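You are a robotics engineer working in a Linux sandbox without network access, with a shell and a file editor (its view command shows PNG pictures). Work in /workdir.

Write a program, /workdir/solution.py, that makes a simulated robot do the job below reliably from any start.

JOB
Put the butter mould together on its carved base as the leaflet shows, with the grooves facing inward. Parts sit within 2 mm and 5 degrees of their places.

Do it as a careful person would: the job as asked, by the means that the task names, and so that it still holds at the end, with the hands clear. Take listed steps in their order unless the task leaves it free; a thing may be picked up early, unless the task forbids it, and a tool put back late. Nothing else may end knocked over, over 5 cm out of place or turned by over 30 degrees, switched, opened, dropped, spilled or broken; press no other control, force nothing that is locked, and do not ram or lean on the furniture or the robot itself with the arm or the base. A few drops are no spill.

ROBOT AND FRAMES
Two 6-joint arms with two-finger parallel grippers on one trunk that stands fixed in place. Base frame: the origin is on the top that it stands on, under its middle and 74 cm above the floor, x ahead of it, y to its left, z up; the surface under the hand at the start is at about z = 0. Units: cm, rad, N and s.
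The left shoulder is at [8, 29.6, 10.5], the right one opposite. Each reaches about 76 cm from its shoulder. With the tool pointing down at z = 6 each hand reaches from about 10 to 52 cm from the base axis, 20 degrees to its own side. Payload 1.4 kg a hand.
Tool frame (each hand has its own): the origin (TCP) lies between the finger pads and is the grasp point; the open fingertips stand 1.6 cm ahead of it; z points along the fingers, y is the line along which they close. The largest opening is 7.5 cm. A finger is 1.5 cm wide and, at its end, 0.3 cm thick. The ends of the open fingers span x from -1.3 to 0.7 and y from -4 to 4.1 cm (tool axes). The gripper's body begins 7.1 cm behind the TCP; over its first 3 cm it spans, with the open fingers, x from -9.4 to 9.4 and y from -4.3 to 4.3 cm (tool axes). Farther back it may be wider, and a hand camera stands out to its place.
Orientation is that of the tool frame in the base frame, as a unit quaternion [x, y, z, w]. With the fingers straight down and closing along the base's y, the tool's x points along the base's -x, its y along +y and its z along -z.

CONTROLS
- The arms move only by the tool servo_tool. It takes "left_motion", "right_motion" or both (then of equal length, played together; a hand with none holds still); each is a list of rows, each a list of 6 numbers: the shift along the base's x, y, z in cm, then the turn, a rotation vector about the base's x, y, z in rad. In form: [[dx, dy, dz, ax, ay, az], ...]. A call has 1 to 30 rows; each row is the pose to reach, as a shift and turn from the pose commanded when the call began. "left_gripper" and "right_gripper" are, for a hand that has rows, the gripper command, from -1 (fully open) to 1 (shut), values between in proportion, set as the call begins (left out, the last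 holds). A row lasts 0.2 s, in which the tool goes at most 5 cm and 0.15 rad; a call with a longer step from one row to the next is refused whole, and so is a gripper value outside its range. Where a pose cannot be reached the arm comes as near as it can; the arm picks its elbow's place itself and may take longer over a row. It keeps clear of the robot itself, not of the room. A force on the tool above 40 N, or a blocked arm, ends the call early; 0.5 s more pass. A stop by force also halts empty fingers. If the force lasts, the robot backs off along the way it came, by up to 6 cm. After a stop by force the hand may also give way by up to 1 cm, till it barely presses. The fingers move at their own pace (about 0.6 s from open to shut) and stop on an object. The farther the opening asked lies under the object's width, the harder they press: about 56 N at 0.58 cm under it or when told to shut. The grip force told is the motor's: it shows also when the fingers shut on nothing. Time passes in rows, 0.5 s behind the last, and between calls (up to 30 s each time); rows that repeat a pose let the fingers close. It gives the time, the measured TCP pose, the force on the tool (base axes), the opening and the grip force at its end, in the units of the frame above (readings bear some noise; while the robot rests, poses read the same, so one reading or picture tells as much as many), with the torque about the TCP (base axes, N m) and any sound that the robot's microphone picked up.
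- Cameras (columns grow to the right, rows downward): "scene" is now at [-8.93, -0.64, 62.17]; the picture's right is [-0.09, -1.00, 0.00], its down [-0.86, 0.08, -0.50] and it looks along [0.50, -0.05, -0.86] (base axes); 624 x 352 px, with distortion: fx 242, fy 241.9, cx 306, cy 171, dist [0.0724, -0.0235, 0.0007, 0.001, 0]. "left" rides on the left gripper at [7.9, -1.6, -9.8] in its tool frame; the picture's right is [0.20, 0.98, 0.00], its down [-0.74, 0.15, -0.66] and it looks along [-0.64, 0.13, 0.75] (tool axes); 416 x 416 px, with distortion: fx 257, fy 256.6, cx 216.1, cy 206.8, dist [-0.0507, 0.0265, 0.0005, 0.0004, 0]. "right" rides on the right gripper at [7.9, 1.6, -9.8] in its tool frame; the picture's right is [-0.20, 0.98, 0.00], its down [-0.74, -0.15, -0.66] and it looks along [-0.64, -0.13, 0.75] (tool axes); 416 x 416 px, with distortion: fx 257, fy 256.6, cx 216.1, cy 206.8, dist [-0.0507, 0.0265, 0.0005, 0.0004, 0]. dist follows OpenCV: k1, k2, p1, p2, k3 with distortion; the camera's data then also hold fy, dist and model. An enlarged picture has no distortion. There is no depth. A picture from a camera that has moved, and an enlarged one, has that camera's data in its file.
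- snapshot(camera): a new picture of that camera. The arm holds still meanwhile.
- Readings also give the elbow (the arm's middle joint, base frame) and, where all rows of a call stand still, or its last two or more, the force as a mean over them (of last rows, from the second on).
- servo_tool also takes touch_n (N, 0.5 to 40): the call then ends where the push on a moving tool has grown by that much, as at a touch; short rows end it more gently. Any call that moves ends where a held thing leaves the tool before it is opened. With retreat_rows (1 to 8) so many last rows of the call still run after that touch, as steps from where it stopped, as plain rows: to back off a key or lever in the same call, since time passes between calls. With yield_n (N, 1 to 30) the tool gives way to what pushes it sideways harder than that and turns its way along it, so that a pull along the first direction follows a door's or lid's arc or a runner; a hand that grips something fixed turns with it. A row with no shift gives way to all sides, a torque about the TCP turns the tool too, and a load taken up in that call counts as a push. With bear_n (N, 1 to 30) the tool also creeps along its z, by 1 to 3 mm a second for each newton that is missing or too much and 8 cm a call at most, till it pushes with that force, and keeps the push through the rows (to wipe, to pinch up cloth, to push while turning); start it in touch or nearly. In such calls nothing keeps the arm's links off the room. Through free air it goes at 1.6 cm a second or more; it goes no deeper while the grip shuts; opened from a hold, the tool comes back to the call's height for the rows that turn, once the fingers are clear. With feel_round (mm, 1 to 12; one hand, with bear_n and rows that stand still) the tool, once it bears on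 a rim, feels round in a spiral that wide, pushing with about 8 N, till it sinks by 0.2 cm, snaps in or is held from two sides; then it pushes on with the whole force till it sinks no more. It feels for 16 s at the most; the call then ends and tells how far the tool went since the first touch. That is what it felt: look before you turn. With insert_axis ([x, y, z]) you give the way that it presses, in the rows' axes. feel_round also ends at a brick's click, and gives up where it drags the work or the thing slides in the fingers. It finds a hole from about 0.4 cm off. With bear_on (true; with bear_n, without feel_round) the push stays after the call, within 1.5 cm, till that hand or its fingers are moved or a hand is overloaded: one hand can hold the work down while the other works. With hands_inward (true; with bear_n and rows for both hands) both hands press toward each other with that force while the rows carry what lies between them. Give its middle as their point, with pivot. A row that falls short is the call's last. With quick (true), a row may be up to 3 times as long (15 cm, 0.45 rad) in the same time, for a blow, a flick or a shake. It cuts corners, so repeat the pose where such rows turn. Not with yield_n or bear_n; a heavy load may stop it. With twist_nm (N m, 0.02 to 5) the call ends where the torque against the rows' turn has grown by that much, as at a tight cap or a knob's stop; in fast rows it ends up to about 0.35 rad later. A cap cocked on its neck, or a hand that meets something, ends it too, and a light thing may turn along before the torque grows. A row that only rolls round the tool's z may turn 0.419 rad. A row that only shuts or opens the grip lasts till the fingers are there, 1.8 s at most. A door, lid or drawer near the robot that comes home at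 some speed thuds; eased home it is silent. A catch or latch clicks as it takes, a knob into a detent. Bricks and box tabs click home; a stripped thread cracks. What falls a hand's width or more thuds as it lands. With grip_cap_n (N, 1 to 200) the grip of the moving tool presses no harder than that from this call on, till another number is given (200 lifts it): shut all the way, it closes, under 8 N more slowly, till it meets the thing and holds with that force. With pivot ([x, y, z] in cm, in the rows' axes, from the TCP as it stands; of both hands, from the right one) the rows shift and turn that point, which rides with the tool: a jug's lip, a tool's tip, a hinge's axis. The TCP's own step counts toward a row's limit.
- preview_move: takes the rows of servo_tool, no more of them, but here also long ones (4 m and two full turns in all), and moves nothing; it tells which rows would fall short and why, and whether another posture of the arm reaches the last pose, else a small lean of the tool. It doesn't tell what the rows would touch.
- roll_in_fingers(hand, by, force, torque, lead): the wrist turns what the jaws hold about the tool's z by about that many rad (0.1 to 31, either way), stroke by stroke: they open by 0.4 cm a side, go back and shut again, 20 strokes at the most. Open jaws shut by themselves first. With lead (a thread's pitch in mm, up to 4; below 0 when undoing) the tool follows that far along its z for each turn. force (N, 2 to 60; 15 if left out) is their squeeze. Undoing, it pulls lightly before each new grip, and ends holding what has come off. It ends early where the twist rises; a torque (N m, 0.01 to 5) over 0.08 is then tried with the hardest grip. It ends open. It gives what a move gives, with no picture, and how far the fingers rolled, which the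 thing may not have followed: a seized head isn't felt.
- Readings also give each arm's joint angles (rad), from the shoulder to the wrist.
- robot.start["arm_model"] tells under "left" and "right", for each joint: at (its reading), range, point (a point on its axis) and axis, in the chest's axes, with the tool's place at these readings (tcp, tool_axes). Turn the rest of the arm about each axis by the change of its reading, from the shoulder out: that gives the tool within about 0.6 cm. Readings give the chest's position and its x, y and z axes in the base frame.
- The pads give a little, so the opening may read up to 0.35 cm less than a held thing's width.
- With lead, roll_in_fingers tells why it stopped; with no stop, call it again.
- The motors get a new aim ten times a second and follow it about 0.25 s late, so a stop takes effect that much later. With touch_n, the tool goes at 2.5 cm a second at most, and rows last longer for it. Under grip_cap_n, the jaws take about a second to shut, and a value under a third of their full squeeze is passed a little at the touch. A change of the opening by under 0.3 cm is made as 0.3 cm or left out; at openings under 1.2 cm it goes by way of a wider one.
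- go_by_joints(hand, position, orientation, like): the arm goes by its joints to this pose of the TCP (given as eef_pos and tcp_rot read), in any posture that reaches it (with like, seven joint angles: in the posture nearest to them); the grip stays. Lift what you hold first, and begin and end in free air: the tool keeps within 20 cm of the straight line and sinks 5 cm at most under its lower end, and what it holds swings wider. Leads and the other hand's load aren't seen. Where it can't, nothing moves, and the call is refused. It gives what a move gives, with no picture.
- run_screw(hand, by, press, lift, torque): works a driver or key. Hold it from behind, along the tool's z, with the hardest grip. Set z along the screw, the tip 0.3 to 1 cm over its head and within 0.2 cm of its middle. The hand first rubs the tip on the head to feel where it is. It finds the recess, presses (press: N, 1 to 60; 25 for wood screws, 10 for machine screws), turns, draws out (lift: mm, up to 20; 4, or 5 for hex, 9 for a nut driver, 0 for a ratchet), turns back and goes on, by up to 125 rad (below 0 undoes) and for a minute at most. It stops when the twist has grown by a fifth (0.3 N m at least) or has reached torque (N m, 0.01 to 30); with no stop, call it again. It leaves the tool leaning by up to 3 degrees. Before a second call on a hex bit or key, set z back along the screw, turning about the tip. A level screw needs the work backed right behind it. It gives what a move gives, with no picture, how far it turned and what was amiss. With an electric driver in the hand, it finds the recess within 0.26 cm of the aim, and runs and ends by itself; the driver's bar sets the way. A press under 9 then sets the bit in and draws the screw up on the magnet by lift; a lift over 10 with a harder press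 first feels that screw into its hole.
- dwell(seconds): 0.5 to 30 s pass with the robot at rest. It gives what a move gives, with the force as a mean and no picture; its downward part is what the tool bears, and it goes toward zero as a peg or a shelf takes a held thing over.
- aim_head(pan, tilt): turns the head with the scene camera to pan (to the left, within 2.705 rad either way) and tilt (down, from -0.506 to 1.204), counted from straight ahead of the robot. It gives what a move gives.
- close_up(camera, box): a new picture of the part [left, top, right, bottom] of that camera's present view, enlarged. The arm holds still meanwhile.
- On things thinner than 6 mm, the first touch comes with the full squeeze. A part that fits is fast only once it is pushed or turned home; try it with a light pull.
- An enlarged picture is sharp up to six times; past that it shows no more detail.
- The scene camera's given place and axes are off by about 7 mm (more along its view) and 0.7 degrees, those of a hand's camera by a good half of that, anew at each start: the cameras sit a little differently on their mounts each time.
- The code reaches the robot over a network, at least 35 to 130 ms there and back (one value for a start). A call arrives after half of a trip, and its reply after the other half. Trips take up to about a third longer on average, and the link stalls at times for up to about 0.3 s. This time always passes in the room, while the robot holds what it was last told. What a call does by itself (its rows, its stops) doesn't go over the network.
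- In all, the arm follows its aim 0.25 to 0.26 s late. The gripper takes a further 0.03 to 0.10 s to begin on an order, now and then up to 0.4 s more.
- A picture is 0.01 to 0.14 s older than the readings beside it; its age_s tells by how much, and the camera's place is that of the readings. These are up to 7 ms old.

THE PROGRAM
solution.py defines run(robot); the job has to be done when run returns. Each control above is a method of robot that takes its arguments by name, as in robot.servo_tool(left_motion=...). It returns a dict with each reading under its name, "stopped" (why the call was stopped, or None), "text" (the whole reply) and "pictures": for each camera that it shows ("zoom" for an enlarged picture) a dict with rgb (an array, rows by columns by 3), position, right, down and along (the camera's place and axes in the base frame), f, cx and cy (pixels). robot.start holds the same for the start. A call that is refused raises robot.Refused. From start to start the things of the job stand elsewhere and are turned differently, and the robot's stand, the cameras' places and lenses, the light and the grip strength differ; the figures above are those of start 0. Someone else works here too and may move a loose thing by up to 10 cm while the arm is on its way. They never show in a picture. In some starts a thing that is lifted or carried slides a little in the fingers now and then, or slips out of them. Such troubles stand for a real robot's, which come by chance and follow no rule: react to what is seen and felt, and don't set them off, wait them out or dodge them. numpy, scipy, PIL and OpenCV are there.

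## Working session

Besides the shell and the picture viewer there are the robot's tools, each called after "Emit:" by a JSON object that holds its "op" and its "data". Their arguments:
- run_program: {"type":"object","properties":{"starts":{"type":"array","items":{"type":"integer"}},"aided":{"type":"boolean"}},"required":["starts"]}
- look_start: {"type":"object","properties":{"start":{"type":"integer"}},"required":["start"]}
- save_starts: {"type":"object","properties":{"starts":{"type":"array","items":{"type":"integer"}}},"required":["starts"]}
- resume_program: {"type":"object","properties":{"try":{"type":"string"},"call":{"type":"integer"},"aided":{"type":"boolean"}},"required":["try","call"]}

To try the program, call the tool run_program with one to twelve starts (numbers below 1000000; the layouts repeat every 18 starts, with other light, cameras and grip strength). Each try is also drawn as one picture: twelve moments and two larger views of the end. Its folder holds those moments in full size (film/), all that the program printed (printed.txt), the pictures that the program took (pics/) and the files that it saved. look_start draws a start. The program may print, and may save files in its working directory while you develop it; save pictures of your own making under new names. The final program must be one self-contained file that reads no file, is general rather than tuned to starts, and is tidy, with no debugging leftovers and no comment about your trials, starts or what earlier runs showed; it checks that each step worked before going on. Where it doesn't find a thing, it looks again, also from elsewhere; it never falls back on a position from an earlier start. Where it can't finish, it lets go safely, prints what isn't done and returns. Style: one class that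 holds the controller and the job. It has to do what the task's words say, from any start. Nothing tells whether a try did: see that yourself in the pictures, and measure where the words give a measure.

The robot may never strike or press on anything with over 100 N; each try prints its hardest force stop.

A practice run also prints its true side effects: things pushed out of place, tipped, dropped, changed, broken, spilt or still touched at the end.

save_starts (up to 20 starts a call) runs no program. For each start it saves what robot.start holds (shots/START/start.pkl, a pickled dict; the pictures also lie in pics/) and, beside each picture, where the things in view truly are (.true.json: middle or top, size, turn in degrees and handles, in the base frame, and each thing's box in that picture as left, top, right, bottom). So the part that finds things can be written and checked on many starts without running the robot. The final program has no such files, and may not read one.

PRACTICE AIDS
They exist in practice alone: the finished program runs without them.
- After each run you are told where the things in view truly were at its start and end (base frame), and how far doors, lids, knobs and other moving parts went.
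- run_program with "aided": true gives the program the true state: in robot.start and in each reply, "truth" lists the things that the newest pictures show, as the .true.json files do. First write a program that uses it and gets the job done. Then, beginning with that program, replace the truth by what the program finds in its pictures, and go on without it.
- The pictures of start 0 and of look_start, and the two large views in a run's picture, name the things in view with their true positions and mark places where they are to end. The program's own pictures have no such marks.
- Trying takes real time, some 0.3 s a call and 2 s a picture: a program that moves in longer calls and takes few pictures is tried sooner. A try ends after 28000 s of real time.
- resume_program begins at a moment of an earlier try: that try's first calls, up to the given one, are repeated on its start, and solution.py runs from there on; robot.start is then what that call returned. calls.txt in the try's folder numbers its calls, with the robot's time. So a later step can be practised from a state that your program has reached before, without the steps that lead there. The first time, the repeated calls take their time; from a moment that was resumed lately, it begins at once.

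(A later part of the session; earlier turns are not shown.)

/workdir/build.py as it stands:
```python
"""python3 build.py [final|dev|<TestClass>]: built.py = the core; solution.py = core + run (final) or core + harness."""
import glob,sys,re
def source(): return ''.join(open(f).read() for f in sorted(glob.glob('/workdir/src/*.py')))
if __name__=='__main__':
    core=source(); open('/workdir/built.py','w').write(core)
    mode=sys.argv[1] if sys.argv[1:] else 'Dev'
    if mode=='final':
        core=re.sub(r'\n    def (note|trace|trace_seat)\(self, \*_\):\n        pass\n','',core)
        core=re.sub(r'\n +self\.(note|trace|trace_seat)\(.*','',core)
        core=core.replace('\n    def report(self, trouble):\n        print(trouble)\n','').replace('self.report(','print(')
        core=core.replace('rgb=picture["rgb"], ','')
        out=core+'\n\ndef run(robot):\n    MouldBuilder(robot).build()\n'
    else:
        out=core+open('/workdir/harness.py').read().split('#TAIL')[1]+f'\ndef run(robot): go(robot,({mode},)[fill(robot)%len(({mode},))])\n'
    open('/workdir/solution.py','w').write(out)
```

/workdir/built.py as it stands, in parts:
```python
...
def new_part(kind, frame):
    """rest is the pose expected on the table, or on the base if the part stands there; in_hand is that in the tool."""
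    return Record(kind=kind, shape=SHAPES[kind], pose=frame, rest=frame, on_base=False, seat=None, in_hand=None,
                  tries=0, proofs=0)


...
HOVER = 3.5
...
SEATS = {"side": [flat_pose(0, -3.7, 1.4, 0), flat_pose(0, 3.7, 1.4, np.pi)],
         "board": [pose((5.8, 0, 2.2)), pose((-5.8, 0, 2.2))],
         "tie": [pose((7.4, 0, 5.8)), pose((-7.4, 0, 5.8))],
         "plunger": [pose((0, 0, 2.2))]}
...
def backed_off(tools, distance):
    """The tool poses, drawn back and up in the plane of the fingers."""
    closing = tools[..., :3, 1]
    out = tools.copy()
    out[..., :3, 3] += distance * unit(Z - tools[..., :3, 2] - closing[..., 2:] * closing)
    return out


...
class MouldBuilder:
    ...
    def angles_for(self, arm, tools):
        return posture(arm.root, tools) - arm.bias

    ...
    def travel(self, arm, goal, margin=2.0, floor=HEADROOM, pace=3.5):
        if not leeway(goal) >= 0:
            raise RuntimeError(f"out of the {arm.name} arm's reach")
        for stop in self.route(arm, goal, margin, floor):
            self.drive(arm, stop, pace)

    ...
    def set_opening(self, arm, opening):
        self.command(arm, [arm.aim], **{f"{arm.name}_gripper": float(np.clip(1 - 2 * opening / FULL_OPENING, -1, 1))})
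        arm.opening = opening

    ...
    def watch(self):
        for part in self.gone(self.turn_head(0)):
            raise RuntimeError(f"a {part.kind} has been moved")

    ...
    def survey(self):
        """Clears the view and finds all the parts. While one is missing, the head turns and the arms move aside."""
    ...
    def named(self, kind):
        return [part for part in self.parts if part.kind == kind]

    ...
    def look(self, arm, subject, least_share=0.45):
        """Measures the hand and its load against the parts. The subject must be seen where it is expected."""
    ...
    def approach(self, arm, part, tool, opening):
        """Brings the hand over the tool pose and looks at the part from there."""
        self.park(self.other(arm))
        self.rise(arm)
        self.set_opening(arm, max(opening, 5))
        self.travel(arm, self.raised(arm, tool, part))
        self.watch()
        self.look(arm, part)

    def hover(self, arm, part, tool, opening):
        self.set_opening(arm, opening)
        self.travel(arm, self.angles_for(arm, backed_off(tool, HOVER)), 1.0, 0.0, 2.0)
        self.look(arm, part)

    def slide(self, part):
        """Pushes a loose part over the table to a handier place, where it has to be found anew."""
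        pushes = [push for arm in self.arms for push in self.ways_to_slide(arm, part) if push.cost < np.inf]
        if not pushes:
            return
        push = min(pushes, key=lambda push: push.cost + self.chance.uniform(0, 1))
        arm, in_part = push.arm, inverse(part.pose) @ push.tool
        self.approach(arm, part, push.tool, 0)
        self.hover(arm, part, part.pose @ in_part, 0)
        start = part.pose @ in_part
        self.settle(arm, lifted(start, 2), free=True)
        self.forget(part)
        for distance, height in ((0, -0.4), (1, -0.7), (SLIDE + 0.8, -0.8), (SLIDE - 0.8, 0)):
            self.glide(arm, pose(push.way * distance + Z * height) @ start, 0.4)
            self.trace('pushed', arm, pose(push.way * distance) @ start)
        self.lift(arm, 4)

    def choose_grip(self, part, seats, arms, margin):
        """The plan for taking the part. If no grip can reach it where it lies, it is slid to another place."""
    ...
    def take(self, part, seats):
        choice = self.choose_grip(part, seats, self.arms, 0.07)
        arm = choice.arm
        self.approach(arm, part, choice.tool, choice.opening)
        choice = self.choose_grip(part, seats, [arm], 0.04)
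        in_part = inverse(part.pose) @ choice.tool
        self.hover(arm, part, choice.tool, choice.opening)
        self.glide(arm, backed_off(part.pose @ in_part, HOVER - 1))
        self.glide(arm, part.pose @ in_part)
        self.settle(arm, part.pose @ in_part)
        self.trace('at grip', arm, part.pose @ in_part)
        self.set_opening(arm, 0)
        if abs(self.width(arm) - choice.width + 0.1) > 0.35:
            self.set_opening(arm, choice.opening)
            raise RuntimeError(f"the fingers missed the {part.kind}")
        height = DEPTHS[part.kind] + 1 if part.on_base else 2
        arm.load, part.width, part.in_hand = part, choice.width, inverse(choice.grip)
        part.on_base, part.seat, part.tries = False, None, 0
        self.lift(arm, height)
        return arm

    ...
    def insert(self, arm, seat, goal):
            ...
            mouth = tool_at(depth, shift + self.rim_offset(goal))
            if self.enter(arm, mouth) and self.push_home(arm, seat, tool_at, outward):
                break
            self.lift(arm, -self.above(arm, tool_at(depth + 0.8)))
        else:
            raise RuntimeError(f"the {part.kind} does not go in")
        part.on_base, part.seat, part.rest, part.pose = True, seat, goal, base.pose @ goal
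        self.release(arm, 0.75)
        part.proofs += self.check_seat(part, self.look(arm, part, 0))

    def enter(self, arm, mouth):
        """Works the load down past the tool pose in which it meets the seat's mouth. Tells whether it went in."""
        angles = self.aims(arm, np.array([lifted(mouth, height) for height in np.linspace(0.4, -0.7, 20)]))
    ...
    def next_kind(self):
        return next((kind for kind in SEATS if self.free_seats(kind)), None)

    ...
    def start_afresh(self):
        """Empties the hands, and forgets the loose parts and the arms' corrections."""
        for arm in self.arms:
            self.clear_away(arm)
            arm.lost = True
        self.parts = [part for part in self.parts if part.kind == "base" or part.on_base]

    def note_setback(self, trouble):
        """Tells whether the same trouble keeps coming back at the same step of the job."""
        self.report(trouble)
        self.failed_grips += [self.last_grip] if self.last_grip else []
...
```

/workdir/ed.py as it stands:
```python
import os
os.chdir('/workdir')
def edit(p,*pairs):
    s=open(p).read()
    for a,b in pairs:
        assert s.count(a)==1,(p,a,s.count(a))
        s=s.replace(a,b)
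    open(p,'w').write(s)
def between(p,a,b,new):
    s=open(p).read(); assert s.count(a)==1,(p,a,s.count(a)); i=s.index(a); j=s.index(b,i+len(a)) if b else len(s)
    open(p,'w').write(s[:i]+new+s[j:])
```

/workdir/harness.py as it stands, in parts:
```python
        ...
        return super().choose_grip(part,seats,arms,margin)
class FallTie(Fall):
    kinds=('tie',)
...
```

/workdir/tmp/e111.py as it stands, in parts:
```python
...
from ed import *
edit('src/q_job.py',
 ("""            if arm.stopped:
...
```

View /workdir/tmp/lean.jpg

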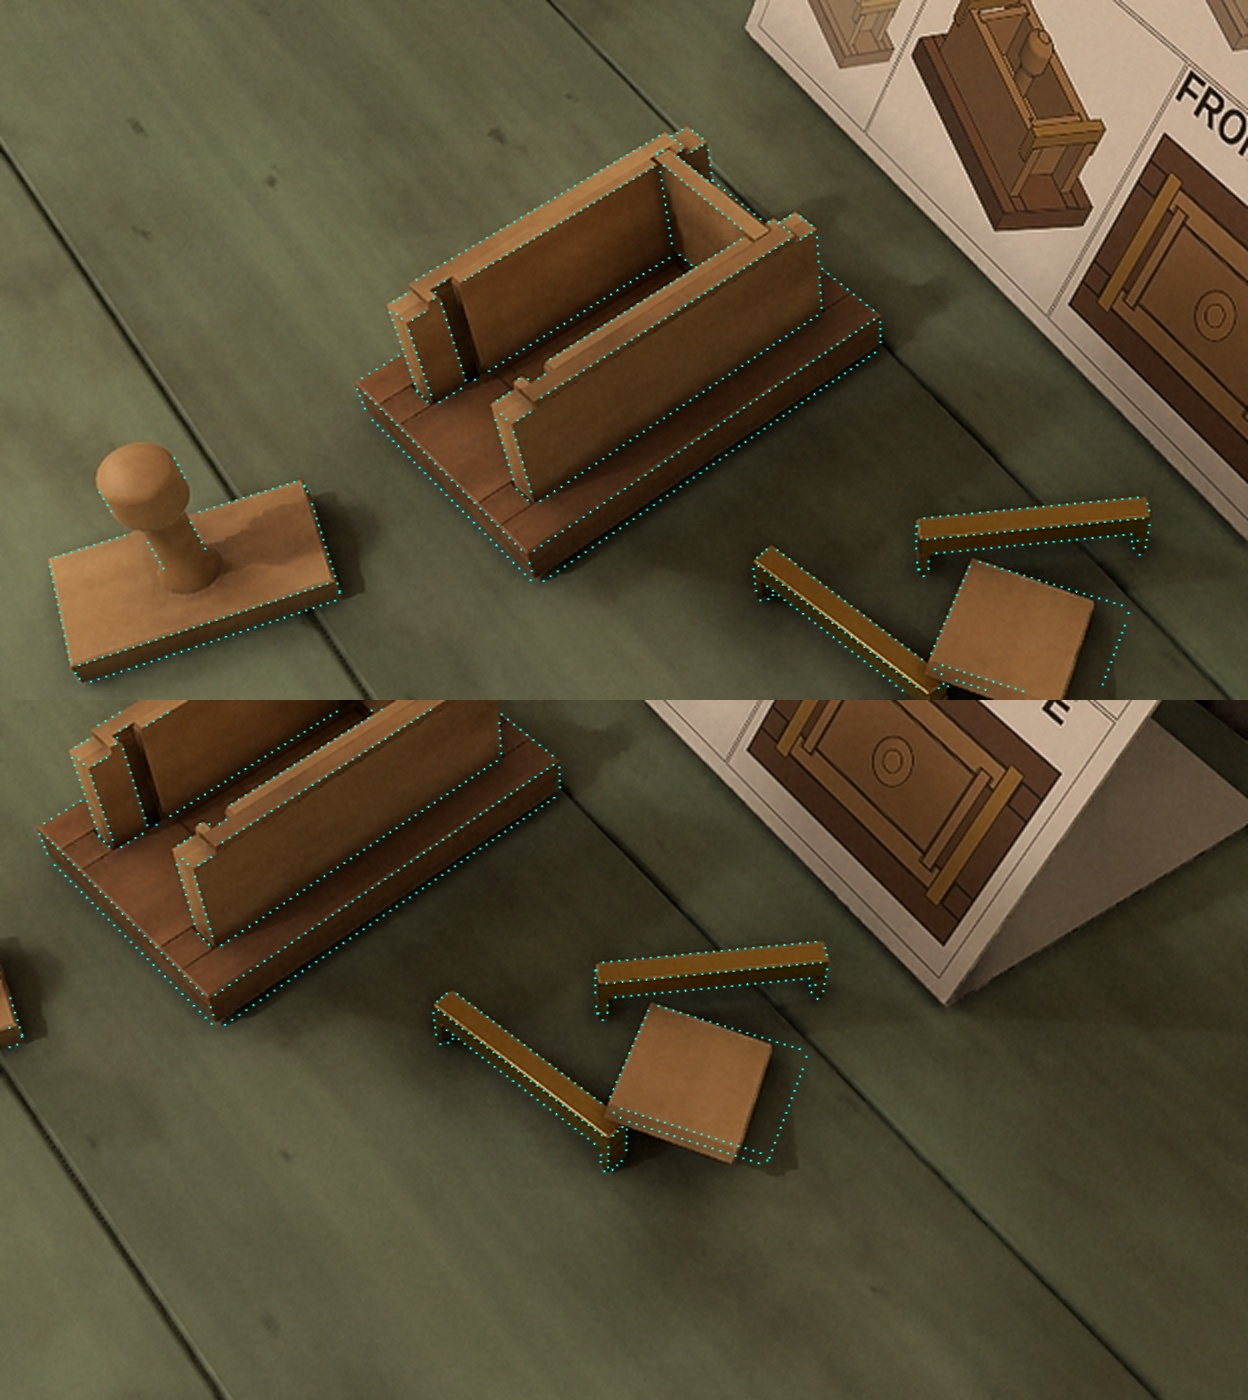

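```bash
cd /workdir && python3 - <<'E'
from ed import edit
edit('src/q_job.py',
('''        """Brings the hand over the tool pose and looks at the part from there."""
''','''        """Brings the hand high over the tool pose, with the part in its view."""
'''),
('''        self.watch()
        self.look(arm, part)

    def hover(self, arm, part, tool, opening):
        self.set_opening(arm, opening)
        self.travel(arm, self.angles_for(arm, backed_off(tool, HOVER)), 1.0, 0.0, 2.0)
        self.look(arm, part)
''','''        self.watch()

    def hover(self, arm, tool, opening):
        self.set_opening(arm, opening)
        self.travel(arm, self.angles_for(arm, backed_off(tool, HOVER)), 1.0, 0.0, 2.0)
'''),
('''        self.hover(arm, part, part.pose @ in_part, 0)
''','''        self.look(arm, part, 0)
        self.hover(arm, part.pose @ in_part, 0)
        self.look(arm, part, 0)
'''),
('''        choice = self.choose_grip(part, seats, [arm], 0.04)
''','''        self.look(arm, part)
        choice = self.choose_grip(part, seats, [arm], 0.04)
'''),
('''        self.hover(arm, part, choice.tool, choice.opening)
''','''        self.hover(arm, choice.tool, choice.opening)
        self.look(arm, part)
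'''),
('''        """Empties the hands, and forgets the loose parts and the arms' corrections."""
''','''        """Empties the hands and finds the loose parts anew. A fallen one may lean on something, so it is slid away."""
'''),
('''        self.parts = [part for part in self.parts if part.kind == "base" or part.on_base]
''','''        self.parts = [part for part in self.parts if part.kind == "base" or part.on_base]
        self.survey()
        for part in [part for part in self.named(self.next_kind()) if part.rest[2, 2] < 0.9 and not part.on_base][:1]:
            self.slide(part)
'''))
E
python3 build.py Dev; awk 'length>120' built.py; cat src/m_core.py
```

```text
# ---------------------------------------------------------------- the controller and the job

COUNTS = {"base": 1, "plunger": 1, "side": 2, "board": 2, "tie": 2}
FOLDED = np.array([0, -0.5, 0, 1.45, 0, 0])
PARKED = 0.6
STRETCHED = -0.6
HEADROOM = 8.5
REGRIP = 7.0
SLIDE = 7.0
ROUNDS = 30
FIRST_DOUBT = np.diag(np.repeat([1.2, 0.02, 0.03], [3, 3, 6]) ** 2)
SHAKE = np.array([0.012, 0.012, -0.012, 0.02, -0.02, 0.02])


class MouldBuilder:
    """Drives both arms and the cameras, and does the job. A step that fails raises RuntimeError."""

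    def __init__(self, robot):
        self.robot, self.readings = robot, robot.start
        self.troubles = (RuntimeError, ValueError, IndexError, robot.Refused)
        self.chance = np.random.default_rng(1)
        self.arms = [self.new_arm(name) for name in SHOULDERS]
        self.head = Record(pose=np.eye(4), tint=TABLE_TINT, aim=robot.start["head pan, tilt"], wide=None)
        self.parts, self.riders, self.room, self.failed_grips, self.setbacks = [], [], [], [], []
        self.rests, self.base_moves = dict(RESTS), 0
        self.table = self.bare = self.inland = self.first_place = self.last_grip = None

    # ------------------------------------------------------------ arms

    def new_arm(self, name):
        """root and bias correct the readings to where the arm truly is; doubt is their covariance."""
        home, aim, picture = pose(SHOULDERS[name]), self.read_pose(name), self.readings["pictures"][name]
        arm = Record(name=name, home=home, aim=aim, root=home, bias=np.zeros(6), load=None, opening=FULL_OPENING,
                     doubt=FIRST_DOUBT, sag=np.zeros(6), lost=False, stopped=None, tint=TABLE_TINT,
                     looked_from=posture(home, aim), mount=inverse(aim) @ camera_pose(picture), mount_fit=0)
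        self.calibrate(arm, picture)
        return arm

    def calibrate(self, arm, picture):
        mount, share = true_mount(picture, arm.mount, self.width(arm))
        if share > max(arm.mount_fit, 0.4):
            arm.mount, arm.mount_fit = mount, share

    def read_pose(self, name):
        return pose(self.readings[f"{name}_eef_pos"], Rotation.from_quat(self.readings[f"{name}_tcp_rot"]).as_matrix())

    def width(self, arm):
        return self.readings[f"{arm.name}_gripper_width"]

    def angles(self, arm):
        return posture(arm.home, self.read_pose(arm.name))

    def frames(self, arm, angles=None):
        return chain(arm.root, (self.angles(arm) if angles is None else angles) + arm.bias)

    def tool(self, arm):
        return self.frames(arm)[6]

    def angles_for(self, arm, tools):
        return posture(arm.root, tools) - arm.bias

    def other(self, arm):
        return next(other for other in self.arms if other is not arm)

    def folded(self, arm, azimuth=PARKED):
        return FOLDED + np.eye(6)[0] * azimuth * np.sign(arm.home[1, 3])

    def body(self, arm, angles=None):
        frames = self.frames(arm, angles)
        return [Record(pose=frames[6], shape=PAWS)] + [Record(pose=frames[k], shape=s) for k, s in LIMBS.items()]

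    def feet(self):
        return [Record(pose=arm.root, shape=FOOT) for arm in self.arms]

    def fixtures(self):
        return POLE + self.feet()

    def obstacles(self, arm, without=None):
        return self.room + POLE + [part for part in self.parts if part is not without and part is not arm.load]

    def room_for(self, arm, angles, spheres, things, floor=0.0):
        """The free distance between the things and the arm in each posture. The spheres ride with the tool."""
        frames = self.frames(arm, angles)
        free = [clearance(frames[:, k], LIMB_BALLS[k], things) for k in (1, 2, 3)]
        return np.min(free + [clearance(frames[:, 6], spheres, things + self.feet(), floor)], 0)

    def room_now(self, arm, angles, floor=0.0):
        spheres = hand_balls(arm.opening if arm.load is None else self.width(arm))
        if arm.load is not None:
            load = balls(arm.load.shape, 0.1)
            spheres = np.r_[spheres, np.c_[carry(arm.load.in_hand, load[:, :3]), load[:, 3]]]
        things = self.obstacles(arm) + self.body(self.other(arm))
        return np.minimum(self.room_for(arm, angles, spheres, things, floor), own_room(angles, spheres))

    # ------------------------------------------------------------ moving

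    def command(self, arm, tools, **options):
        """Plays the read-frame poses as rows, and notes whether they all ran."""
        rows = [gap(tool, arm.aim).round(5).tolist() for tool in tools]
        reply = self.readings = self.robot.servo_tool(**{f"{arm.name}_motion": rows}, **options)
        arm.stopped = reply["stopped"] or next((reply[key] for key in reply if "out of reach" in key), None)
        arm.aim = self.read_pose(arm.name) if arm.stopped else tools[-1]
        if arm.load is not None:
            arm.load.pose = self.tool(arm) @ arm.load.in_hand
            if self.width(arm) < arm.load.width - 0.55:
                self.forget(arm.load)
                kind, arm.load = arm.load.kind, None
                raise RuntimeError(f"the {kind} slipped out of the fingers")

    def drive(self, arm, goal, pace=3.5):
        """Moves the joints straight to the posture, by at most pace cm a row. It eases out, the more if stretched."""
        arm.sag = np.zeros(6)
        path = np.linspace(posture(arm.home, arm.aim), goal, 30)
        tools = chain(arm.home, path)[:, 6]
        steps = np.array([gap(b, a) for a, b in zip(tools, tools[1:])])
        effort = np.maximum(np.linalg.norm(steps[:, :3], axis=1), np.linalg.norm(steps[:, 3:], axis=1) * 26)
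        done = np.r_[0, np.cumsum(effort + 1e-9)] / pace
        count = int(1.6 * done[-1] + np.interp(goal[2], (STRETCHED, 0), (10, 3)))
        marks = np.sin(np.linspace(0, np.pi / 2, count + 1)[1:]) ** 2 * done[-1]
        rows = np.stack([np.interp(marks, done, column) for column in path.T], -1)
        for part in np.array_split(chain(arm.home, rows)[:, 6], -(-len(rows) // 20)):
            self.command(arm, part)
            if arm.stopped:
                raise RuntimeError(f"the {arm.name} arm was stopped: {arm.stopped}")

    def route(self, arm, goal, margin, floor):
        """Postures that lead to the goal in straight joint moves that keep the margin, where the ends allow it."""
        ends = np.array([self.angles(arm), goal])
        allowed = self.room_now(arm, ends, floor) - 0.15

        def passable(first, second):
            line = np.linspace(first, second, int(norm((second - first) * SWEEP) / 1.5) + 2)
            away = np.linalg.norm((line[:, None] - ends) * SWEEP, axis=2)
            needed = np.minimum((allowed + 0.15 * np.maximum(away - 12, 0)).min(1), margin)
            return (self.room_now(arm, line, floor) >= needed).all()

        if passable(*ends):
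            return [goal]
        shares = self.chance.uniform(-0.3, 1.3, (400, 1)).clip(0, 1)
        scatter = self.chance.normal((0, -0.5, 0.1, 0, 0, 0), (0.4, 0.6, 0.6, 0.4, 0.3, 0.4), (400, 6))
        nodes = ends[0] + (ends[1] - ends[0]) * shares + scatter * self.chance.uniform(0.05, 1, (400, 1))
        nodes = nodes[leeway(nodes) > 0.04]
        nodes = np.r_[ends, nodes[self.room_now(arm, nodes, floor) > min(allowed.min() + 1, margin)][:150]]
        lengths = np.linalg.norm((nodes[:, None] - nodes) * SWEEP, axis=2) + 3
        lengths[0, 1] = lengths[1, 0] = 0
        checked = set()
        for _ in range(600):
            onward = dijkstra(lengths, indices=1, return_predecessors=True)[1]
            if onward[0] < 0:
                break
            path = [0]
            while path[-1] != 1:
                path.append(onward[path[-1]])
            for a, b in zip(path, path[1:]):
                if (a, b) not in checked and not passable(nodes[a], nodes[b]):
                    lengths[a, b] = lengths[b, a] = 0
                    break
                checked.add((a, b))
            else:
                return nodes[path[1:]]
        raise RuntimeError(f"no free way for the {arm.name} arm")

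    def travel(self, arm, goal, margin=2.0, floor=HEADROOM, pace=3.5):
        if not leeway(goal) >= 0:
            raise RuntimeError(f"out of the {arm.name} arm's reach")
        for stop in self.route(arm, goal, margin, floor):
            self.drive(arm, stop, pace)

    def raised(self, arm, tool, subject=None):
        """A posture close above the tool pose, over everything on the table and with the subject in view."""
        outward = unit((tool[:3, 3] - arm.root[:3, 3]) * (1, 1, 0))
        moves = np.array(list(itertools.product(np.arange(0, 19, 1.5), (0, 3, 7, 12), np.arange(-0.27, 0.9, 0.09))))
        tools = np.array([nudge(tool, np.r_[Z * up - outward * back, np.cross(outward, Z) * tilt])
                          for up, back, tilt in moves])
        exact = self.angles_for(arm, tools)
        angles = np.clip(exact, LOW + 0.006, HIGH - 0.006)
        usable = leeway(angles) > 0.005
        if not usable.any():
            raise RuntimeError(f"the {arm.name} arm cannot rise")
        angles, free = angles[usable], leeway(exact[usable])
        costs = np.abs(moves[usable]) @ (0.3, 0.7, 10) + 100 * np.maximum(0.05 - free, 0) + 50 * (free <= 0.005)
        if subject is not None:
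            box = np.c_[corners(subject.shape.bounds), np.ones(8)].T
            points = (inverse(tools[usable] @ arm.mount) @ subject.pose)[:, :3] @ box
            costs += 30 * ramp(np.abs(points[:, :2]).max(1) / np.maximum(points[:, 2], 1), 0.6, 0.9).mean(1)
        return angles[np.argmin(costs - 10 * np.minimum(self.room_now(arm, angles, HEADROOM), 2.2))]

    def rise(self, arm):
        if self.room_now(arm, self.angles(arm)[None], HEADROOM)[0] < 1.5:
            self.travel(arm, self.raised(arm, self.tool(arm)), 1.0, 0.0, 2.0)

    def edge_away(self, arm):
        """Frees an arm that has been stopped, by the short move that gains the most room."""
        now = self.angles(arm)
        steps = 2.5 * unit(self.chance.normal(size=(60, 6))) / SWEEP
        steps = steps[leeway(now + steps) >= min(leeway(now), 0.01)]
        room = sum(self.room_now(arm, now + share * steps) for share in (0.3, 0.6, 1))
        self.drive(arm, now + steps[room.argmax()], 1.0)

    def park(self, arm, azimuth=PARKED):
        goal = self.folded(arm, azimuth)
        if norm(self.angles(arm) - goal) > 0.1:
            self.rise(arm)
            self.travel(arm, goal)

    def set_opening(self, arm, opening):
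        self.command(arm, [arm.aim], **{f"{arm.name}_gripper": float(np.clip(1 - 2 * opening / FULL_OPENING, -1, 1))})
        arm.opening = opening
```

Emit:
{"op": "resume_program", "data": {"try": "048_start349", "call": 239}}

```text
start 349: the program ran to its end; ended at 594 s after 258 calls; force stops 0; side effects: none; picture: runs/051_start349/film.png
truly, at the start (base frame, cm): carved mould base middle [44.6, 20.7, 1.1], turned -28.0 degrees; grooved mould side middle [51.3, 50.1, 3.1], turned -113.0 degrees; mould end board middle [18.7, 23.8, 2.7], turned -144.0 degrees; brass tie middle [37.3, 3.5, 1.3], turned -164.0 degrees; grooved mould side middle [63.1, 32.1, 3.1], turned -161.0 degrees; mould end board middle [25.8, 2.9, 2.7], turned -113.0 degrees; brass tie middle [31.2, 10.2, 1.3], turned -33.0 degrees; butter plunger middle [30.3, 37.6, 4.2], turned 122.0 degrees; glazed butter bowl middle [23.5, -36.3, 3.6], turned 135.0 degrees; butter mould leaflet middle [60.0, 0.9, 13.3], turned -137.0 degrees
truly, at the end (base frame, cm): carved mould base middle [44.3, 22.7, 1.1], turned -38.0 degrees; grooved mould side middle [42.0, 19.8, 4.5], turned -38.0 degrees; mould end board middle [48.8, 19.1, 4.9], turned 141.0 degrees; brass tie middle [37.3, 3.5, 1.3], turned -164.0 degrees; grooved mould side middle [46.6, 25.6, 4.5], turned 142.0 degrees; mould end board middle [31.8, 3.6, 1.8], turned -33.0 degrees; brass tie middle [31.2, 10.2, 1.3], turned -33.0 degrees; butter plunger middle [30.3, 37.6, 4.2], turned 122.0 degrees; glazed butter bowl middle [23.5, -36.3, 3.6], turned 135.0 degrees
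55 cannot find: board
105 cannot find: board
155 cannot find: board
206 cannot find: board
256 cannot find: board
y", line 2362, in go
    try: getattr(b,job)()
         ~~~~~~~~~~~~~~^^
  File "solution.py", line 2128, in build
    stuck = self.note_setback(trouble)
  File "solution.py", line 2094, in note_setback
    self.report(trouble)
    ~~~~~~~~~~~^^^^^^^^^
  File "solution.py", line 2192, in report
    if s.lostn>=4: raise KeyError('stuck')
                   ^^^^^^^^^^^^^^^^^^^^^^^
KeyError: 'stuck'

calls 257 real 551 cpu 56 seated 1
```

```bash
cd /workdir && python3 - <<'E'
from ed import edit
edit('harness.py',('class FallTie(Fall):','''class Seated(Dev):
    """For resuming: told which parts are seated already."""
    seated=3
    def build(s):
        for kind,seat in [(k,x) for k in SEATS for x in SEATS[k]][:s.seated]:
            p=new_part(kind,seat); p.on_base,p.seat,p.proofs=True,seat,1; s.riders.append(p)
        super().build()
class FallTie(Fall):'''))
E
python3 build.py Seated
```

```text
(no output)
```

Emit:
{"op": "resume_program", "data": {"try": "048_start349", "call": 239}}

```text
start 349: the program ran to its end; ended at 792 s after 258 calls; force stops 0; side effects: none; picture: runs/052_start349/film.png
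truly, at the start (base frame, cm): carved mould base middle [44.6, 20.7, 1.1], turned -28.0 degrees; grooved mould side middle [51.3, 50.1, 3.1], turned -113.0 degrees; mould end board middle [18.7, 23.8, 2.7], turned -144.0 degrees; brass tie middle [37.3, 3.5, 1.3], turned -164.0 degrees; grooved mould side middle [63.1, 32.1, 3.1], turned -161.0 degrees; mould end board middle [25.8, 2.9, 2.7], turned -113.0 degrees; brass tie middle [31.2, 10.2, 1.3], turned -33.0 degrees; butter plunger middle [30.3, 37.6, 4.2], turned 122.0 degrees; glazed butter bowl middle [23.5, -36.3, 3.6], turned 135.0 degrees; butter mould leaflet middle [60.0, 0.9, 13.3], turned -137.0 degrees
truly, at the end (base frame, cm): carved mould base middle [44.3, 22.7, 1.1], turned -38.0 degrees; grooved mould side middle [42.0, 19.9, 4.5], turned -38.0 degrees; mould end board middle [48.9, 19.1, 4.9], turned 142.0 degrees; brass tie middle [38.5, 27.3, 7.1], turned -38.0 degrees; grooved mould side middle [46.6, 25.7, 4.5], turned 142.0 degrees; mould end board middle [39.7, 26.4, 4.9], turned -38.0 degrees; brass tie middle [50.1, 18.2, 7.1], turned -38.0 degrees; butter plunger middle [44.2, 22.7, 6.4], turned 142.0 degrees; glazed butter bowl middle [23.5, -36.3, 3.6], turned 135.0 degrees
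20 the right hand does not see the parts where they were
34 the right hand does not see the parts where they were
47 the right hand does not see the parts where they were
The butter mould is put together.
calls 257 real 886 cpu 47 seated 7
```

```bash
cd /workdir && sed -n '/TROUBLE/,$p' runs/052_start349/dev.txt | grep -v "plan\|  look" | sed -n 5,26p | cut -c1-230
```

```text
47 448s TROUBLE the right hand does not see the parts where they were
55 457s survey: base(44.6,22.8,1.1) board(49.2,19.2,5.0)S side(46.9,25.6,4.6)S side(42.3,19.9,4.6)S tie(37.6,3.5,1.3) plunger(30.8,37.8,4.2) tie(31.4,10.2,1.3) board(33.0,3.0,0.4)T90
55 457s slide board [33.02  3.01  0.4 ]
66 486s pushed [1.0 -1.5 1.5 | 0.29 -0.23 -0.04] F [3.1, 5.2, 3.2] w 0.0
66 486s push to right [34.13  7.74  0.98] z [ 0.16  0.18 -0.97]
67 487s pushed [2.4 7.8 1.3 | 1.90 -1.28 -0.01] F [1.3, 3.6, 3.4] w 0.0
67 487s push to right [32.95  1.05  0.88] z [ 0.16  0.18 -0.97]
68 492s pushed [7.3 19.6 0.4 | 4.45 -1.79 0.22] F [1.3, 3.4, 2.5] w 0.0
69 494s pushed [2.5 0.1 2.5 | 0.84 -0.22 0.05] F [-3.6, -3.9, -0.1] w 0.0
70 496s slide done, cpu 1.0
80 508s survey: base(44.5,22.7,1.1) board(49.2,19.1,5.0)S side(46.9,25.6,4.6)S side(42.3,19.8,4.6)S tie(37.6,3.4,1.3) plunger(30.7,37.8,4.2) tie(31.4,10.1,1.3) board(30.8,0.6,0.4)T90
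91 530s at grip [-1.7 -1.2 0.2 | 0.03 0.22 0.10] F [0.0, -0.5, 0.7] w 7.5
102 551s put down [-0.7 -1.4 2.6 | 0.67 0.02 -0.03] F [-1.2, 0.9, 3.4] w 6.8
117 576s at grip [-1.0 -1.7 -0.4 | -0.15 -0.04 -0.08] F [0.1, -0.8, 0.3] w 2.8
132 598s hover seen [-0.5 -0.3 -0.8 | -0.20 -0.06 0.25] F [1.0, -0.1, 0.8] w 0.7
133 603s entered [0.0 -0.9 -0.6 | 0.41 0.19 0.07] F [-2.3, -0.3, -1.5] w 0.7
139 609s down seen [0.5 0.5 2.6 | 0.23 -0.14 -0.10] F [0.7, 0.7, 0.9] w 0.7
143 612s seat board 57 1.00 [0.2 -1.0 1.0 | 0.47 0.15 -0.28]
155 638s at grip [-2.3 -0.9 -1.3 | 0.11 0.15 0.04] F [0.1, -1.1, 0.5] w 3.12
170 662s hover seen [-0.3 -1.7 -1.4 | -0.29 0.24 -0.36] F [0.3, 0.2, -0.6] w 1.04
171 667s entered [-1.0 0.4 -1.3 | 0.07 0.16 0.19] F [-0.6, -0.4, -1.5] w 1.04
175 672s down seen [0.6 -0.9 1.0 | -0.08 -0.12 -0.07] F [0.1, 0.9, 0.1] w 1.04
```

```bash
cd /workdir && python3 build.py final && python3 tmp/unused.py; awk 'length>120' solution.py; wc -l solution.py; grep -n "trace\|note(\|report(\|open(\|pickle\|TEST\|truth" solution.py; grep -n "^class \|^import\|^from" solution.py; python3 -m pyflakes solution.py 2>&1 | head; cp solution.py tmp/final_v5.py; rm -rf tmp/src_v5; cp -r src tmp/src_v5; sed -n 1,40p solution.py
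```

```text
2114 solution.py
1667:        blur = np.sqrt(np.trace(spread[:3, :3]) / 15 ** 2 + np.trace(spread[3:, 3:]))
6:import itertools
7:from types import SimpleNamespace as Record
9:import cv2
10:import numpy as np
11:from scipy.optimize import least_squares
12:from scipy.sparse.csgraph import dijkstra
13:from scipy.spatial.transform import Rotation
1010:class MouldBuilder:
python3.13: No module named pyflakes
"""Assembles the butter mould in the leaflet's order: sides, end boards, ties, plunger.

Lengths are in cm, angles in rad, poses are 4 x 4 matrices. The parts are found by fitting
their known shapes to the pictures, and the same fit tells where each hand truly is.
"""
import itertools
from types import SimpleNamespace as Record

import cv2
import numpy as np
from scipy.optimize import least_squares
from scipy.sparse.csgraph import dijkstra
from scipy.spatial.transform import Rotation

DEG = np.pi / 180
X, Y, Z = np.eye(3)


# ---------------------------------------------------------------- poses

def turn(vector):
    return cv2.Rodrigues(np.asarray(vector, float))[0]


def turn_of(rotation):
    return Rotation.from_matrix(rotation).as_rotvec()


def pose(place=(0, 0, 0), rotation=None):
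    out = np.eye(4)
    out[:3, 3] = place
    if rotation is not None:
        out[:3, :3] = rotation
    return out


def flat_pose(x, y, z, yaw):
    return pose((x, y, z), turn(Z * yaw))
```

Emit:
{"op": "run_program", "data": {"starts": [432,433,434,435,436,437,438,439,440,441,442,443]}}

```text
start 432: the program ran to its end; ended at 466 s after 281 calls; force stops 0; side effects: none; picture: runs/053_start432/film.png
truly, at the start (base frame, cm): carved mould base middle [33.6, -8.9, 1.1], turned -9.0 degrees; grooved mould side middle [12.6, -14.0, 3.1], turned -41.0 degrees; mould end board middle [23.5, -25.0, 2.7], turned -60.0 degrees; brass tie middle [50.4, -23.1, 1.3], turned 14.0 degrees; grooved mould side middle [12.3, 7.9, 3.1], turned -15.0 degrees; mould end board middle [27.3, -29.7, 2.7], turned -10.0 degrees; brass tie middle [63.9, -19.1, 1.3], turned 180.0 degrees; butter plunger middle [25.7, 12.9, 4.2], turned -161.0 degrees; butter mould leaflet middle [55.2, 11.3, 13.3], turned -43.0 degrees; coarse salt crock middle [14.1, 52.3, 6.0], turned -30.0 degrees
truly, at the end (base frame, cm): carved mould base middle [33.6, -8.9, 1.1], turned -9.0 degrees; grooved mould side middle [33.1, -12.6, 4.5], turned -9.0 degrees; mould end board middle [27.9, -8.0, 4.9], turned -9.0 degrees; brass tie middle [40.9, -10.1, 7.1], turned 171.0 degrees; grooved mould side middle [34.2, -5.3, 4.5], turned 171.0 degrees; mould end board middle [39.4, -9.8, 4.9], turned 171.0 degrees; brass tie middle [26.4, -7.7, 7.1], turned 171.0 degrees; butter plunger middle [33.6, -8.8, 6.4], turned 171.0 degrees; coarse salt crock middle [14.1, 52.3, 6.0], turned -30.0 degrees
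The butter mould is put together.

start 433: the program ran to its end; ended at 441 s after 281 calls; force stops 0; side effects: none; picture: runs/053_start433/film.png
truly, at the start (base frame, cm): carved mould base middle [30.2, 32.6, 1.1], turned -49.0 degrees; grooved mould side middle [53.7, 39.7, 3.1], turned -130.0 degrees; mould end board middle [26.6, 12.2, 2.7], turned -170.0 degrees; brass tie middle [31.6, 1.7, 1.3], turned -13.0 degrees; grooved mould side middle [58.8, 35.3, 3.1], turned -148.0 degrees; mould end board middle [25.1, -3.6, 2.7], turned -137.0 degrees; brass tie middle [44.7, 9.4, 1.3], turned 162.0 degrees; butter plunger middle [61.2, 24.0, 4.2], turned -140.0 degrees; glazed butter bowl middle [23.5, -43.3, 3.6], turned 135.0 degrees; butter mould leaflet middle [63.4, -0.9, 13.3], turned -136.0 degrees
truly, at the end (base frame, cm): carved mould base middle [30.2, 32.6, 1.1], turned -49.0 degrees; grooved mould side middle [27.4, 30.2, 4.5], turned -49.0 degrees; mould end board middle [34.0, 28.2, 4.9], turned -49.0 degrees; brass tie middle [25.3, 38.2, 7.1], turned 130.0 degrees; grooved mould side middle [33.0, 35.0, 4.5], turned 131.0 degrees; mould end board middle [26.4, 36.9, 4.9], turned -49.0 degrees; brass tie middle [35.1, 27.0, 7.1], turned -49.0 degrees; butter plunger middle [30.3, 32.6, 6.4], turned -50.0 degrees; glazed butter bowl middle [23.5, -43.3, 3.6], turned 135.0 degrees
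The butter mould is put together.

start 434: the program ran to its end; ended at 719 s after 410 calls; force stops 0; side effects: none; picture: runs/053_start434/film.png
truly, at the start (base frame, cm): carved mould base middle [34.4, -16.7, 1.1], turned 44.0 degrees; grooved mould side middle [8.8, -10.9, 3.1], turned -6.0 degrees; mould end board middle [37.2, -31.5, 2.7], turned -31.0 degrees; brass tie middle [48.8, -28.9, 1.3], turned 62.0 degrees; grooved mould side middle [17.7, -6.7, 3.1], turned -36.0 degrees; mould end board middle [42.3, -41.9, 2.7], turned -52.0 degrees; brass tie middle [57.0, -41.2, 1.3], turned 164.0 degrees; butter plunger middle [20.7, 15.5, 4.2], turned 58.0 degrees; butter mould leaflet middle [59.2, -4.2, 13.3], turned -46.0 degrees; coarse salt crock middle [14.1, 45.3, 6.0], turned -30.0 degrees
truly, at the end (base frame, cm): carved mould base middle [34.4, -16.7, 1.1], turned 44.0 degrees; grooved mould side middle [37.0, -19.4, 4.5], turned 44.0 degrees; mould end board middle [38.6, -12.6, 4.9], turned -136.0 degrees; brass tie middle [29.1, -21.9, 7.1], turned 44.0 degrees; grooved mould side middle [31.8, -14.1, 4.5], turned -136.0 degrees; mould end board middle [30.2, -20.7, 4.9], turned -136.0 degrees; brass tie middle [39.7, -11.6, 7.1], turned 44.0 degrees; butter plunger middle [34.3, -16.8, 6.4], turned 44.0 degrees; coarse salt crock middle [14.1, 45.3, 6.0], turned -30.0 degrees
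the side slipped out of the fingers
The butter mould is put together.

start 435: the program ran to its end; ended at 490 s after 308 calls; force stops 0; side effects: none; picture: runs/053_start435/film.png
truly, at the start (base frame, cm): carved mould base middle [36.5, -16.7, 1.1], turned -141.0 degrees; grooved mould side middle [17.8, -9.7, 3.1], turned -30.0 degrees; mould end board middle [46.2, -36.6, 2.7], turned -75.0 degrees; brass tie middle [74.4, -30.3, 1.3], turned -99.0 degrees; grooved mould side middle [24.0, 1.0, 3.1], turned -26.0 degrees; mould end board middle [56.3, -30.2, 2.7], turned -45.0 degrees; brass tie middle [64.4, -35.8, 1.3], turned -140.0 degrees; butter plunger middle [28.3, 12.6, 4.2], turned 46.0 degrees; coarse salt crock middle [21.2, 45.3, 6.0], turned -30.0 degrees; butter mould leaflet middle [57.4, 1.1, 13.3], turned -51.0 degrees
truly, at the end (base frame, cm): carved mould base middle [36.5, -16.7, 1.1], turned -141.0 degrees; grooved mould side middle [34.2, -13.8, 4.5], turned -141.0 degrees; mould end board middle [32.0, -20.3, 4.9], turned -141.0 degrees; brass tie middle [30.8, -21.3, 7.1], turned -141.0 degrees; grooved mould side middle [38.9, -19.5, 4.5], turned 39.0 degrees; mould end board middle [41.0, -13.0, 4.9], turned -141.0 degrees; brass tie middle [42.3, -12.0, 7.1], turned -140.0 degrees; butter plunger middle [36.6, -16.6, 6.4], turned 39.0 degrees; coarse salt crock middle [21.2, 45.3, 6.0], turned -30.0 degrees
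The butter mould is put together.

start 436: the program ran to its end; ended at 436 s after 276 calls; force stops 0; side effects: none; picture: runs/053_start436/film.png
truly, at the start (base frame, cm): carved mould base middle [30.3, -27.0, 1.1], turned 49.0 degrees; grooved mould side middle [15.1, -4.8, 3.1], turned -61.0 degrees; mould end board middle [43.8, -31.7, 2.7], turned -50.0 degrees; brass tie middle [40.7, -13.2, 1.3], turned 177.0 degrees; grooved mould side middle [20.9, 2.8, 3.1], turned -31.0 degrees; mould end board middle [50.1, -40.1, 2.7], turned -37.0 degrees; brass tie middle [65.6, -28.2, 1.3], turned -84.0 degrees; butter plunger middle [42.3, -0.3, 4.2], turned 149.0 degrees; coarse salt crock middle [21.2, 45.3, 6.0], turned -30.0 degrees; butter mould leaflet middle [53.7, 13.2, 13.3], turned -45.0 degrees
truly, at the end (base frame, cm): carved mould base middle [30.3, -27.0, 1.1], turned 49.0 degrees; grooved mould side middle [27.5, -24.5, 4.5], turned -131.0 degrees; mould end board middle [26.5, -31.3, 4.9], turned -131.0 degrees; brass tie middle [25.3, -32.6, 7.1], turned 49.0 degrees; grooved mould side middle [33.1, -29.3, 4.5], turned 49.0 degrees; mould end board middle [34.1, -22.5, 4.9], turned -131.0 degrees; brass tie middle [35.2, -21.4, 7.1], turned -131.0 degrees; butter plunger middle [30.3, -26.9, 6.4], turned 49.0 degrees; coarse salt crock middle [21.2, 45.3, 6.0], turned -30.0 degrees
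The butter mould is put together.

start 437: the program ran to its end; ended at 639 s after 382 calls; force stops 0; side effects: none; picture: runs/053_start437/film.png
truly, at the start (base frame, cm): carved mould base middle [42.4, -12.8, 1.1], turned -20.0 degrees; grooved mould side middle [13.2, -16.9, 3.1], turned -70.0 degrees; mould end board middle [51.2, -31.3, 2.7], turned -72.0 degrees; brass tie middle [68.9, -29.4, 1.3], turned 23.0 degrees; grooved mould side middle [25.7, 7.0, 3.1], turned -38.0 degrees; mould end board middle [57.8, -36.3, 2.7], turned -56.0 degrees; brass tie middle [28.8, -21.5, 1.3], turned 35.0 degrees; butter plunger middle [38.9, 21.7, 4.2], turned 83.0 degrees; coarse salt crock middle [21.2, 45.3, 6.0], turned -30.0 degrees; butter mould leaflet middle [62.0, 3.6, 13.3], turned -45.0 degrees
truly, at the end (base frame, cm): carved mould base middle [42.4, -12.9, 1.1], turned -20.0 degrees; grooved mould side middle [43.6, -9.4, 4.5], turned 160.0 degrees; mould end board middle [36.9, -10.9, 4.9], turned -20.0 degrees; brass tie middle [49.3, -15.3, 7.1], turned 160.0 degrees; grooved mould side middle [41.1, -16.3, 4.5], turned -19.0 degrees; mould end board middle [47.9, -14.8, 4.9], turned -19.0 degrees; brass tie middle [35.4, -10.4, 7.1], turned 161.0 degrees; butter plunger middle [42.4, -12.9, 6.4], turned -19.0 degrees; coarse salt crock middle [21.2, 45.3, 6.0], turned -30.0 degrees
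out of the left arm's reach
out of the left arm's reach
a plunger has been moved
The butter mould is put together.

start 438: the program ran to its end; ended at 446 s after 281 calls; force stops 0; side effects: none; picture: runs/053_start438/film.png
truly, at the start (base frame, cm): carved mould base middle [25.4, -9.6, 1.1], turned -140.0 degrees; grooved mould side middle [3.7, -14.1, 3.1], turned -36.0 degrees; mould end board middle [35.4, -31.5, 2.7], turned -53.0 degrees; brass tie middle [46.8, -22.2, 1.3], turned 16.0 degrees; grooved mould side middle [10.7, 4.5, 3.1], turned -73.0 degrees; mould end board middle [35.3, -38.9, 2.7], turned -22.0 degrees; brass tie middle [16.2, -24.6, 1.3], turned 110.0 degrees; butter plunger middle [21.6, 23.5, 4.2], turned -43.0 degrees; coarse salt crock middle [10.6, 48.8, 6.0], turned -30.0 degrees; butter mould leaflet middle [51.6, 8.1, 13.3], turned -44.0 degrees
truly, at the end (base frame, cm): carved mould base middle [25.4, -9.6, 1.1], turned -140.0 degrees; grooved mould side middle [27.7, -12.4, 4.5], turned 40.0 degrees; mould end board middle [20.9, -13.3, 4.9], turned 40.0 degrees; brass tie middle [19.6, -14.3, 7.1], turned -141.0 degrees; grooved mould side middle [23.0, -6.7, 4.5], turned -140.0 degrees; mould end board middle [29.9, -5.9, 4.9], turned -141.0 degrees; brass tie middle [31.0, -4.8, 7.1], turned 40.0 degrees; butter plunger middle [25.4, -9.7, 6.4], turned -140.0 degrees; coarse salt crock middle [10.6, 48.8, 6.0], turned -30.0 degrees
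The butter mould is put together.

start 439: the program ran to its end; ended at 506 s after 320 calls; force stops 0; side effects: none; picture: runs/053_start439/film.png
truly, at the start (base frame, cm): carved mould base middle [44.6, 20.7, 1.1], turned -28.0 degrees; grooved mould side middle [51.3, 50.1, 3.1], turned -113.0 degrees; mould end board middle [18.7, 23.8, 2.7], turned -144.0 degrees; brass tie middle [37.3, 3.5, 1.3], turned -164.0 degrees; grooved mould side middle [63.1, 32.1, 3.1], turned -161.0 degrees; mould end board middle [25.8, 2.9, 2.7], turned -113.0 degrees; brass tie middle [31.2, 10.2, 1.3], turned -33.0 degrees; butter plunger middle [30.3, 37.6, 4.2], turned 122.0 degrees; glazed butter bowl middle [23.5, -36.3, 3.6], turned 135.0 degrees; butter mould leaflet middle [60.0, 0.9, 13.3], turned -137.0 degrees
truly, at the end (base frame, cm): carved mould base middle [45.2, 22.4, 1.1], turned -38.0 degrees; grooved mould side middle [47.4, 25.3, 4.5], turned 142.0 degrees; mould end board middle [49.7, 18.8, 4.9], turned 142.0 degrees; brass tie middle [39.3, 27.0, 7.1], turned -39.0 degrees; grooved mould side middle [42.8, 19.5, 4.5], turned -38.0 degrees; mould end board middle [40.6, 26.0, 4.9], turned -38.0 degrees; brass tie middle [50.9, 17.8, 7.1], turned -38.0 degrees; butter plunger middle [45.0, 22.3, 6.4], turned 142.0 degrees; glazed butter bowl middle [23.5, -36.3, 3.6], turned 135.0 degrees
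The butter mould is put together.

start 440: the program ran to its end; ended at 494 s after 299 calls; force stops 0; side effects: none; picture: runs/053_start440/film.png
truly, at the start (base frame, cm): carved mould base middle [46.7, -16.8, 1.1], turned 33.0 degrees; grooved mould side middle [18.5, -17.1, 3.1], turned -35.0 degrees; mould end board middle [30.4, -31.6, 2.7], turned -69.0 degrees; brass tie middle [27.8, -15.8, 1.3], turned 9.0 degrees; grooved mould side middle [19.3, -4.8, 3.1], turned -82.0 degrees; mould end board middle [47.8, -40.2, 2.7], turned -41.0 degrees; brass tie middle [54.7, -47.1, 1.3], turned 84.0 degrees; butter plunger middle [27.3, 12.1, 4.2], turned 89.0 degrees; coarse salt crock middle [21.2, 45.3, 6.0], turned -30.0 degrees; butter mould leaflet middle [61.9, 1.6, 13.3], turned -43.0 degrees
truly, at the end (base frame, cm): carved mould base middle [44.4, -19.7, 1.1], turned 43.0 degrees; grooved mould side middle [46.9, -22.4, 4.5], turned 43.0 degrees; mould end board middle [40.2, -23.6, 4.9], turned -137.0 degrees; brass tie middle [49.9, -14.8, 7.1], turned -137.0 degrees; grooved mould side middle [41.9, -17.0, 4.5], turned -138.0 degrees; mould end board middle [48.7, -15.8, 4.9], turned -137.0 degrees; brass tie middle [38.9, -24.7, 7.1], turned 43.0 degrees; butter plunger middle [44.4, -19.7, 6.4], turned 43.0 degrees; coarse salt crock middle [21.2, 45.3, 6.0], turned -30.0 degrees
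The butter mould is put together.

start 441: the program ran to its end; ended at 479 s after 281 calls; force stops 0; side effects: none; picture: runs/053_start441/film.png
truly, at the start (base frame, cm): carved mould base middle [36.8, -3.8, 1.1], turned 146.0 degrees; grooved mould side middle [10.4, 2.0, 3.1], turned -51.0 degrees; mould end board middle [32.3, -30.7, 2.7], turned -30.0 degrees; brass tie middle [56.2, -33.2, 1.3], turned 77.0 degrees; grooved mould side middle [13.3, 5.8, 3.1], turned -45.0 degrees; mould end board middle [40.6, -33.6, 2.7], turned -5.0 degrees; brass tie middle [24.0, -10.2, 1.3], turned -172.0 degrees; butter plunger middle [21.6, 11.3, 4.2], turned -127.0 degrees; butter mould leaflet middle [49.9, 14.5, 13.3], turned -46.0 degrees; coarse salt crock middle [14.1, 52.3, 6.0], turned -30.0 degrees
truly, at the end (base frame, cm): carved mould base middle [36.8, -3.8, 1.1], turned 146.0 degrees; grooved mould side middle [34.7, -6.9, 4.5], turned -34.0 degrees; mould end board middle [41.6, -7.1, 4.9], turned -34.0 degrees; brass tie middle [30.6, 0.4, 7.1], turned 147.0 degrees; grooved mould side middle [38.9, -0.7, 4.5], turned 146.0 degrees; mould end board middle [32.0, -0.6, 4.9], turned -34.0 degrees; brass tie middle [42.9, -7.9, 7.1], turned 146.0 degrees; butter plunger middle [36.7, -3.8, 6.4], turned 146.0 degrees; coarse salt crock middle [14.1, 52.3, 6.0], turned -30.0 degrees; butter mould leaflet middle [49.9, 14.5, 13.3], turned -46.0 degrees
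The butter mould is put together.

start 442: the program ran to its end; ended at 463 s after 287 calls; force stops 0; side effects: none; picture: runs/053_start442/film.png
truly, at the start (base frame, cm): carved mould base middle [31.8, -18.2, 1.1], turned -116.0 degrees; grooved mould side middle [12.1, -10.0, 3.1], turned -76.0 degrees; mould end board middle [48.6, -21.0, 2.7], turned -77.0 degrees; brass tie middle [45.5, -8.0, 1.3], turned -149.0 degrees; grooved mould side middle [14.6, 2.4, 3.1], turned -29.0 degrees; mould end board middle [41.5, -30.1, 2.7], turned -4.0 degrees; brass tie middle [56.5, -15.4, 1.3], turned 174.0 degrees; butter plunger middle [21.9, 15.8, 4.2], turned 86.0 degrees; butter mould leaflet middle [53.2, 11.2, 13.3], turned -46.0 degrees; coarse salt crock middle [14.1, 52.3, 6.0], turned -30.0 degrees
truly, at the end (base frame, cm): carved mould base middle [31.8, -18.2, 1.1], turned -116.0 degrees; grooved mould side middle [28.5, -16.6, 4.5], turned -116.0 degrees; mould end board middle [34.4, -13.0, 4.9], turned -116.0 degrees; brass tie middle [28.4, -25.0, 7.1], turned 64.0 degrees; grooved mould side middle [35.1, -19.8, 4.5], turned 64.0 degrees; mould end board middle [29.2, -23.4, 4.9], turned -116.0 degrees; brass tie middle [35.2, -11.4, 7.1], turned 64.0 degrees; butter plunger middle [31.8, -18.1, 6.4], turned 64.0 degrees; coarse salt crock middle [14.1, 52.3, 6.0], turned -30.0 degrees
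The butter mould is put together.

start 443: the program ran to its end; ended at 527 s after 326 calls; force stops 0; side effects: none; picture: runs/053_start443/film.png
truly, at the start (base frame, cm): carved mould base middle [39.1, -14.5, 1.1], turned -78.0 degrees; grooved mould side middle [14.1, -4.1, 3.1], turned -37.0 degrees; mould end board middle [44.6, -30.6, 2.7], turned -71.0 degrees; brass tie middle [44.3, -40.3, 1.3], turned -125.0 degrees; grooved mould side middle [20.3, -2.5, 3.1], turned -50.0 degrees; mould end board middle [56.0, -30.3, 2.7], turned -7.0 degrees; brass tie middle [65.7, -36.7, 1.3], turned -114.0 degrees; butter plunger middle [29.5, 3.7, 4.2], turned 135.0 degrees; coarse salt crock middle [21.2, 45.3, 6.0], turned -30.0 degrees; butter mould leaflet middle [62.6, -1.8, 13.3], turned -51.0 degrees
truly, at the end (base frame, cm): carved mould base middle [39.1, -14.4, 1.1], turned -78.0 degrees; grooved mould side middle [35.4, -15.2, 4.5], turned -79.0 degrees; mould end board middle [40.2, -20.1, 4.9], turned -78.0 degrees; brass tie middle [40.5, -21.7, 7.1], turned -78.0 degrees; grooved mould side middle [42.7, -13.7, 4.5], turned 102.0 degrees; mould end board middle [37.9, -8.7, 4.9], turned -78.0 degrees; brass tie middle [37.6, -7.2, 7.1], turned -78.0 degrees; butter plunger middle [39.1, -14.4, 6.4], turned -78.0 degrees; coarse salt crock middle [21.2, 45.3, 6.0], turned -30.0 degrees
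out of the right arm's reach
The butter mould is put together.
```

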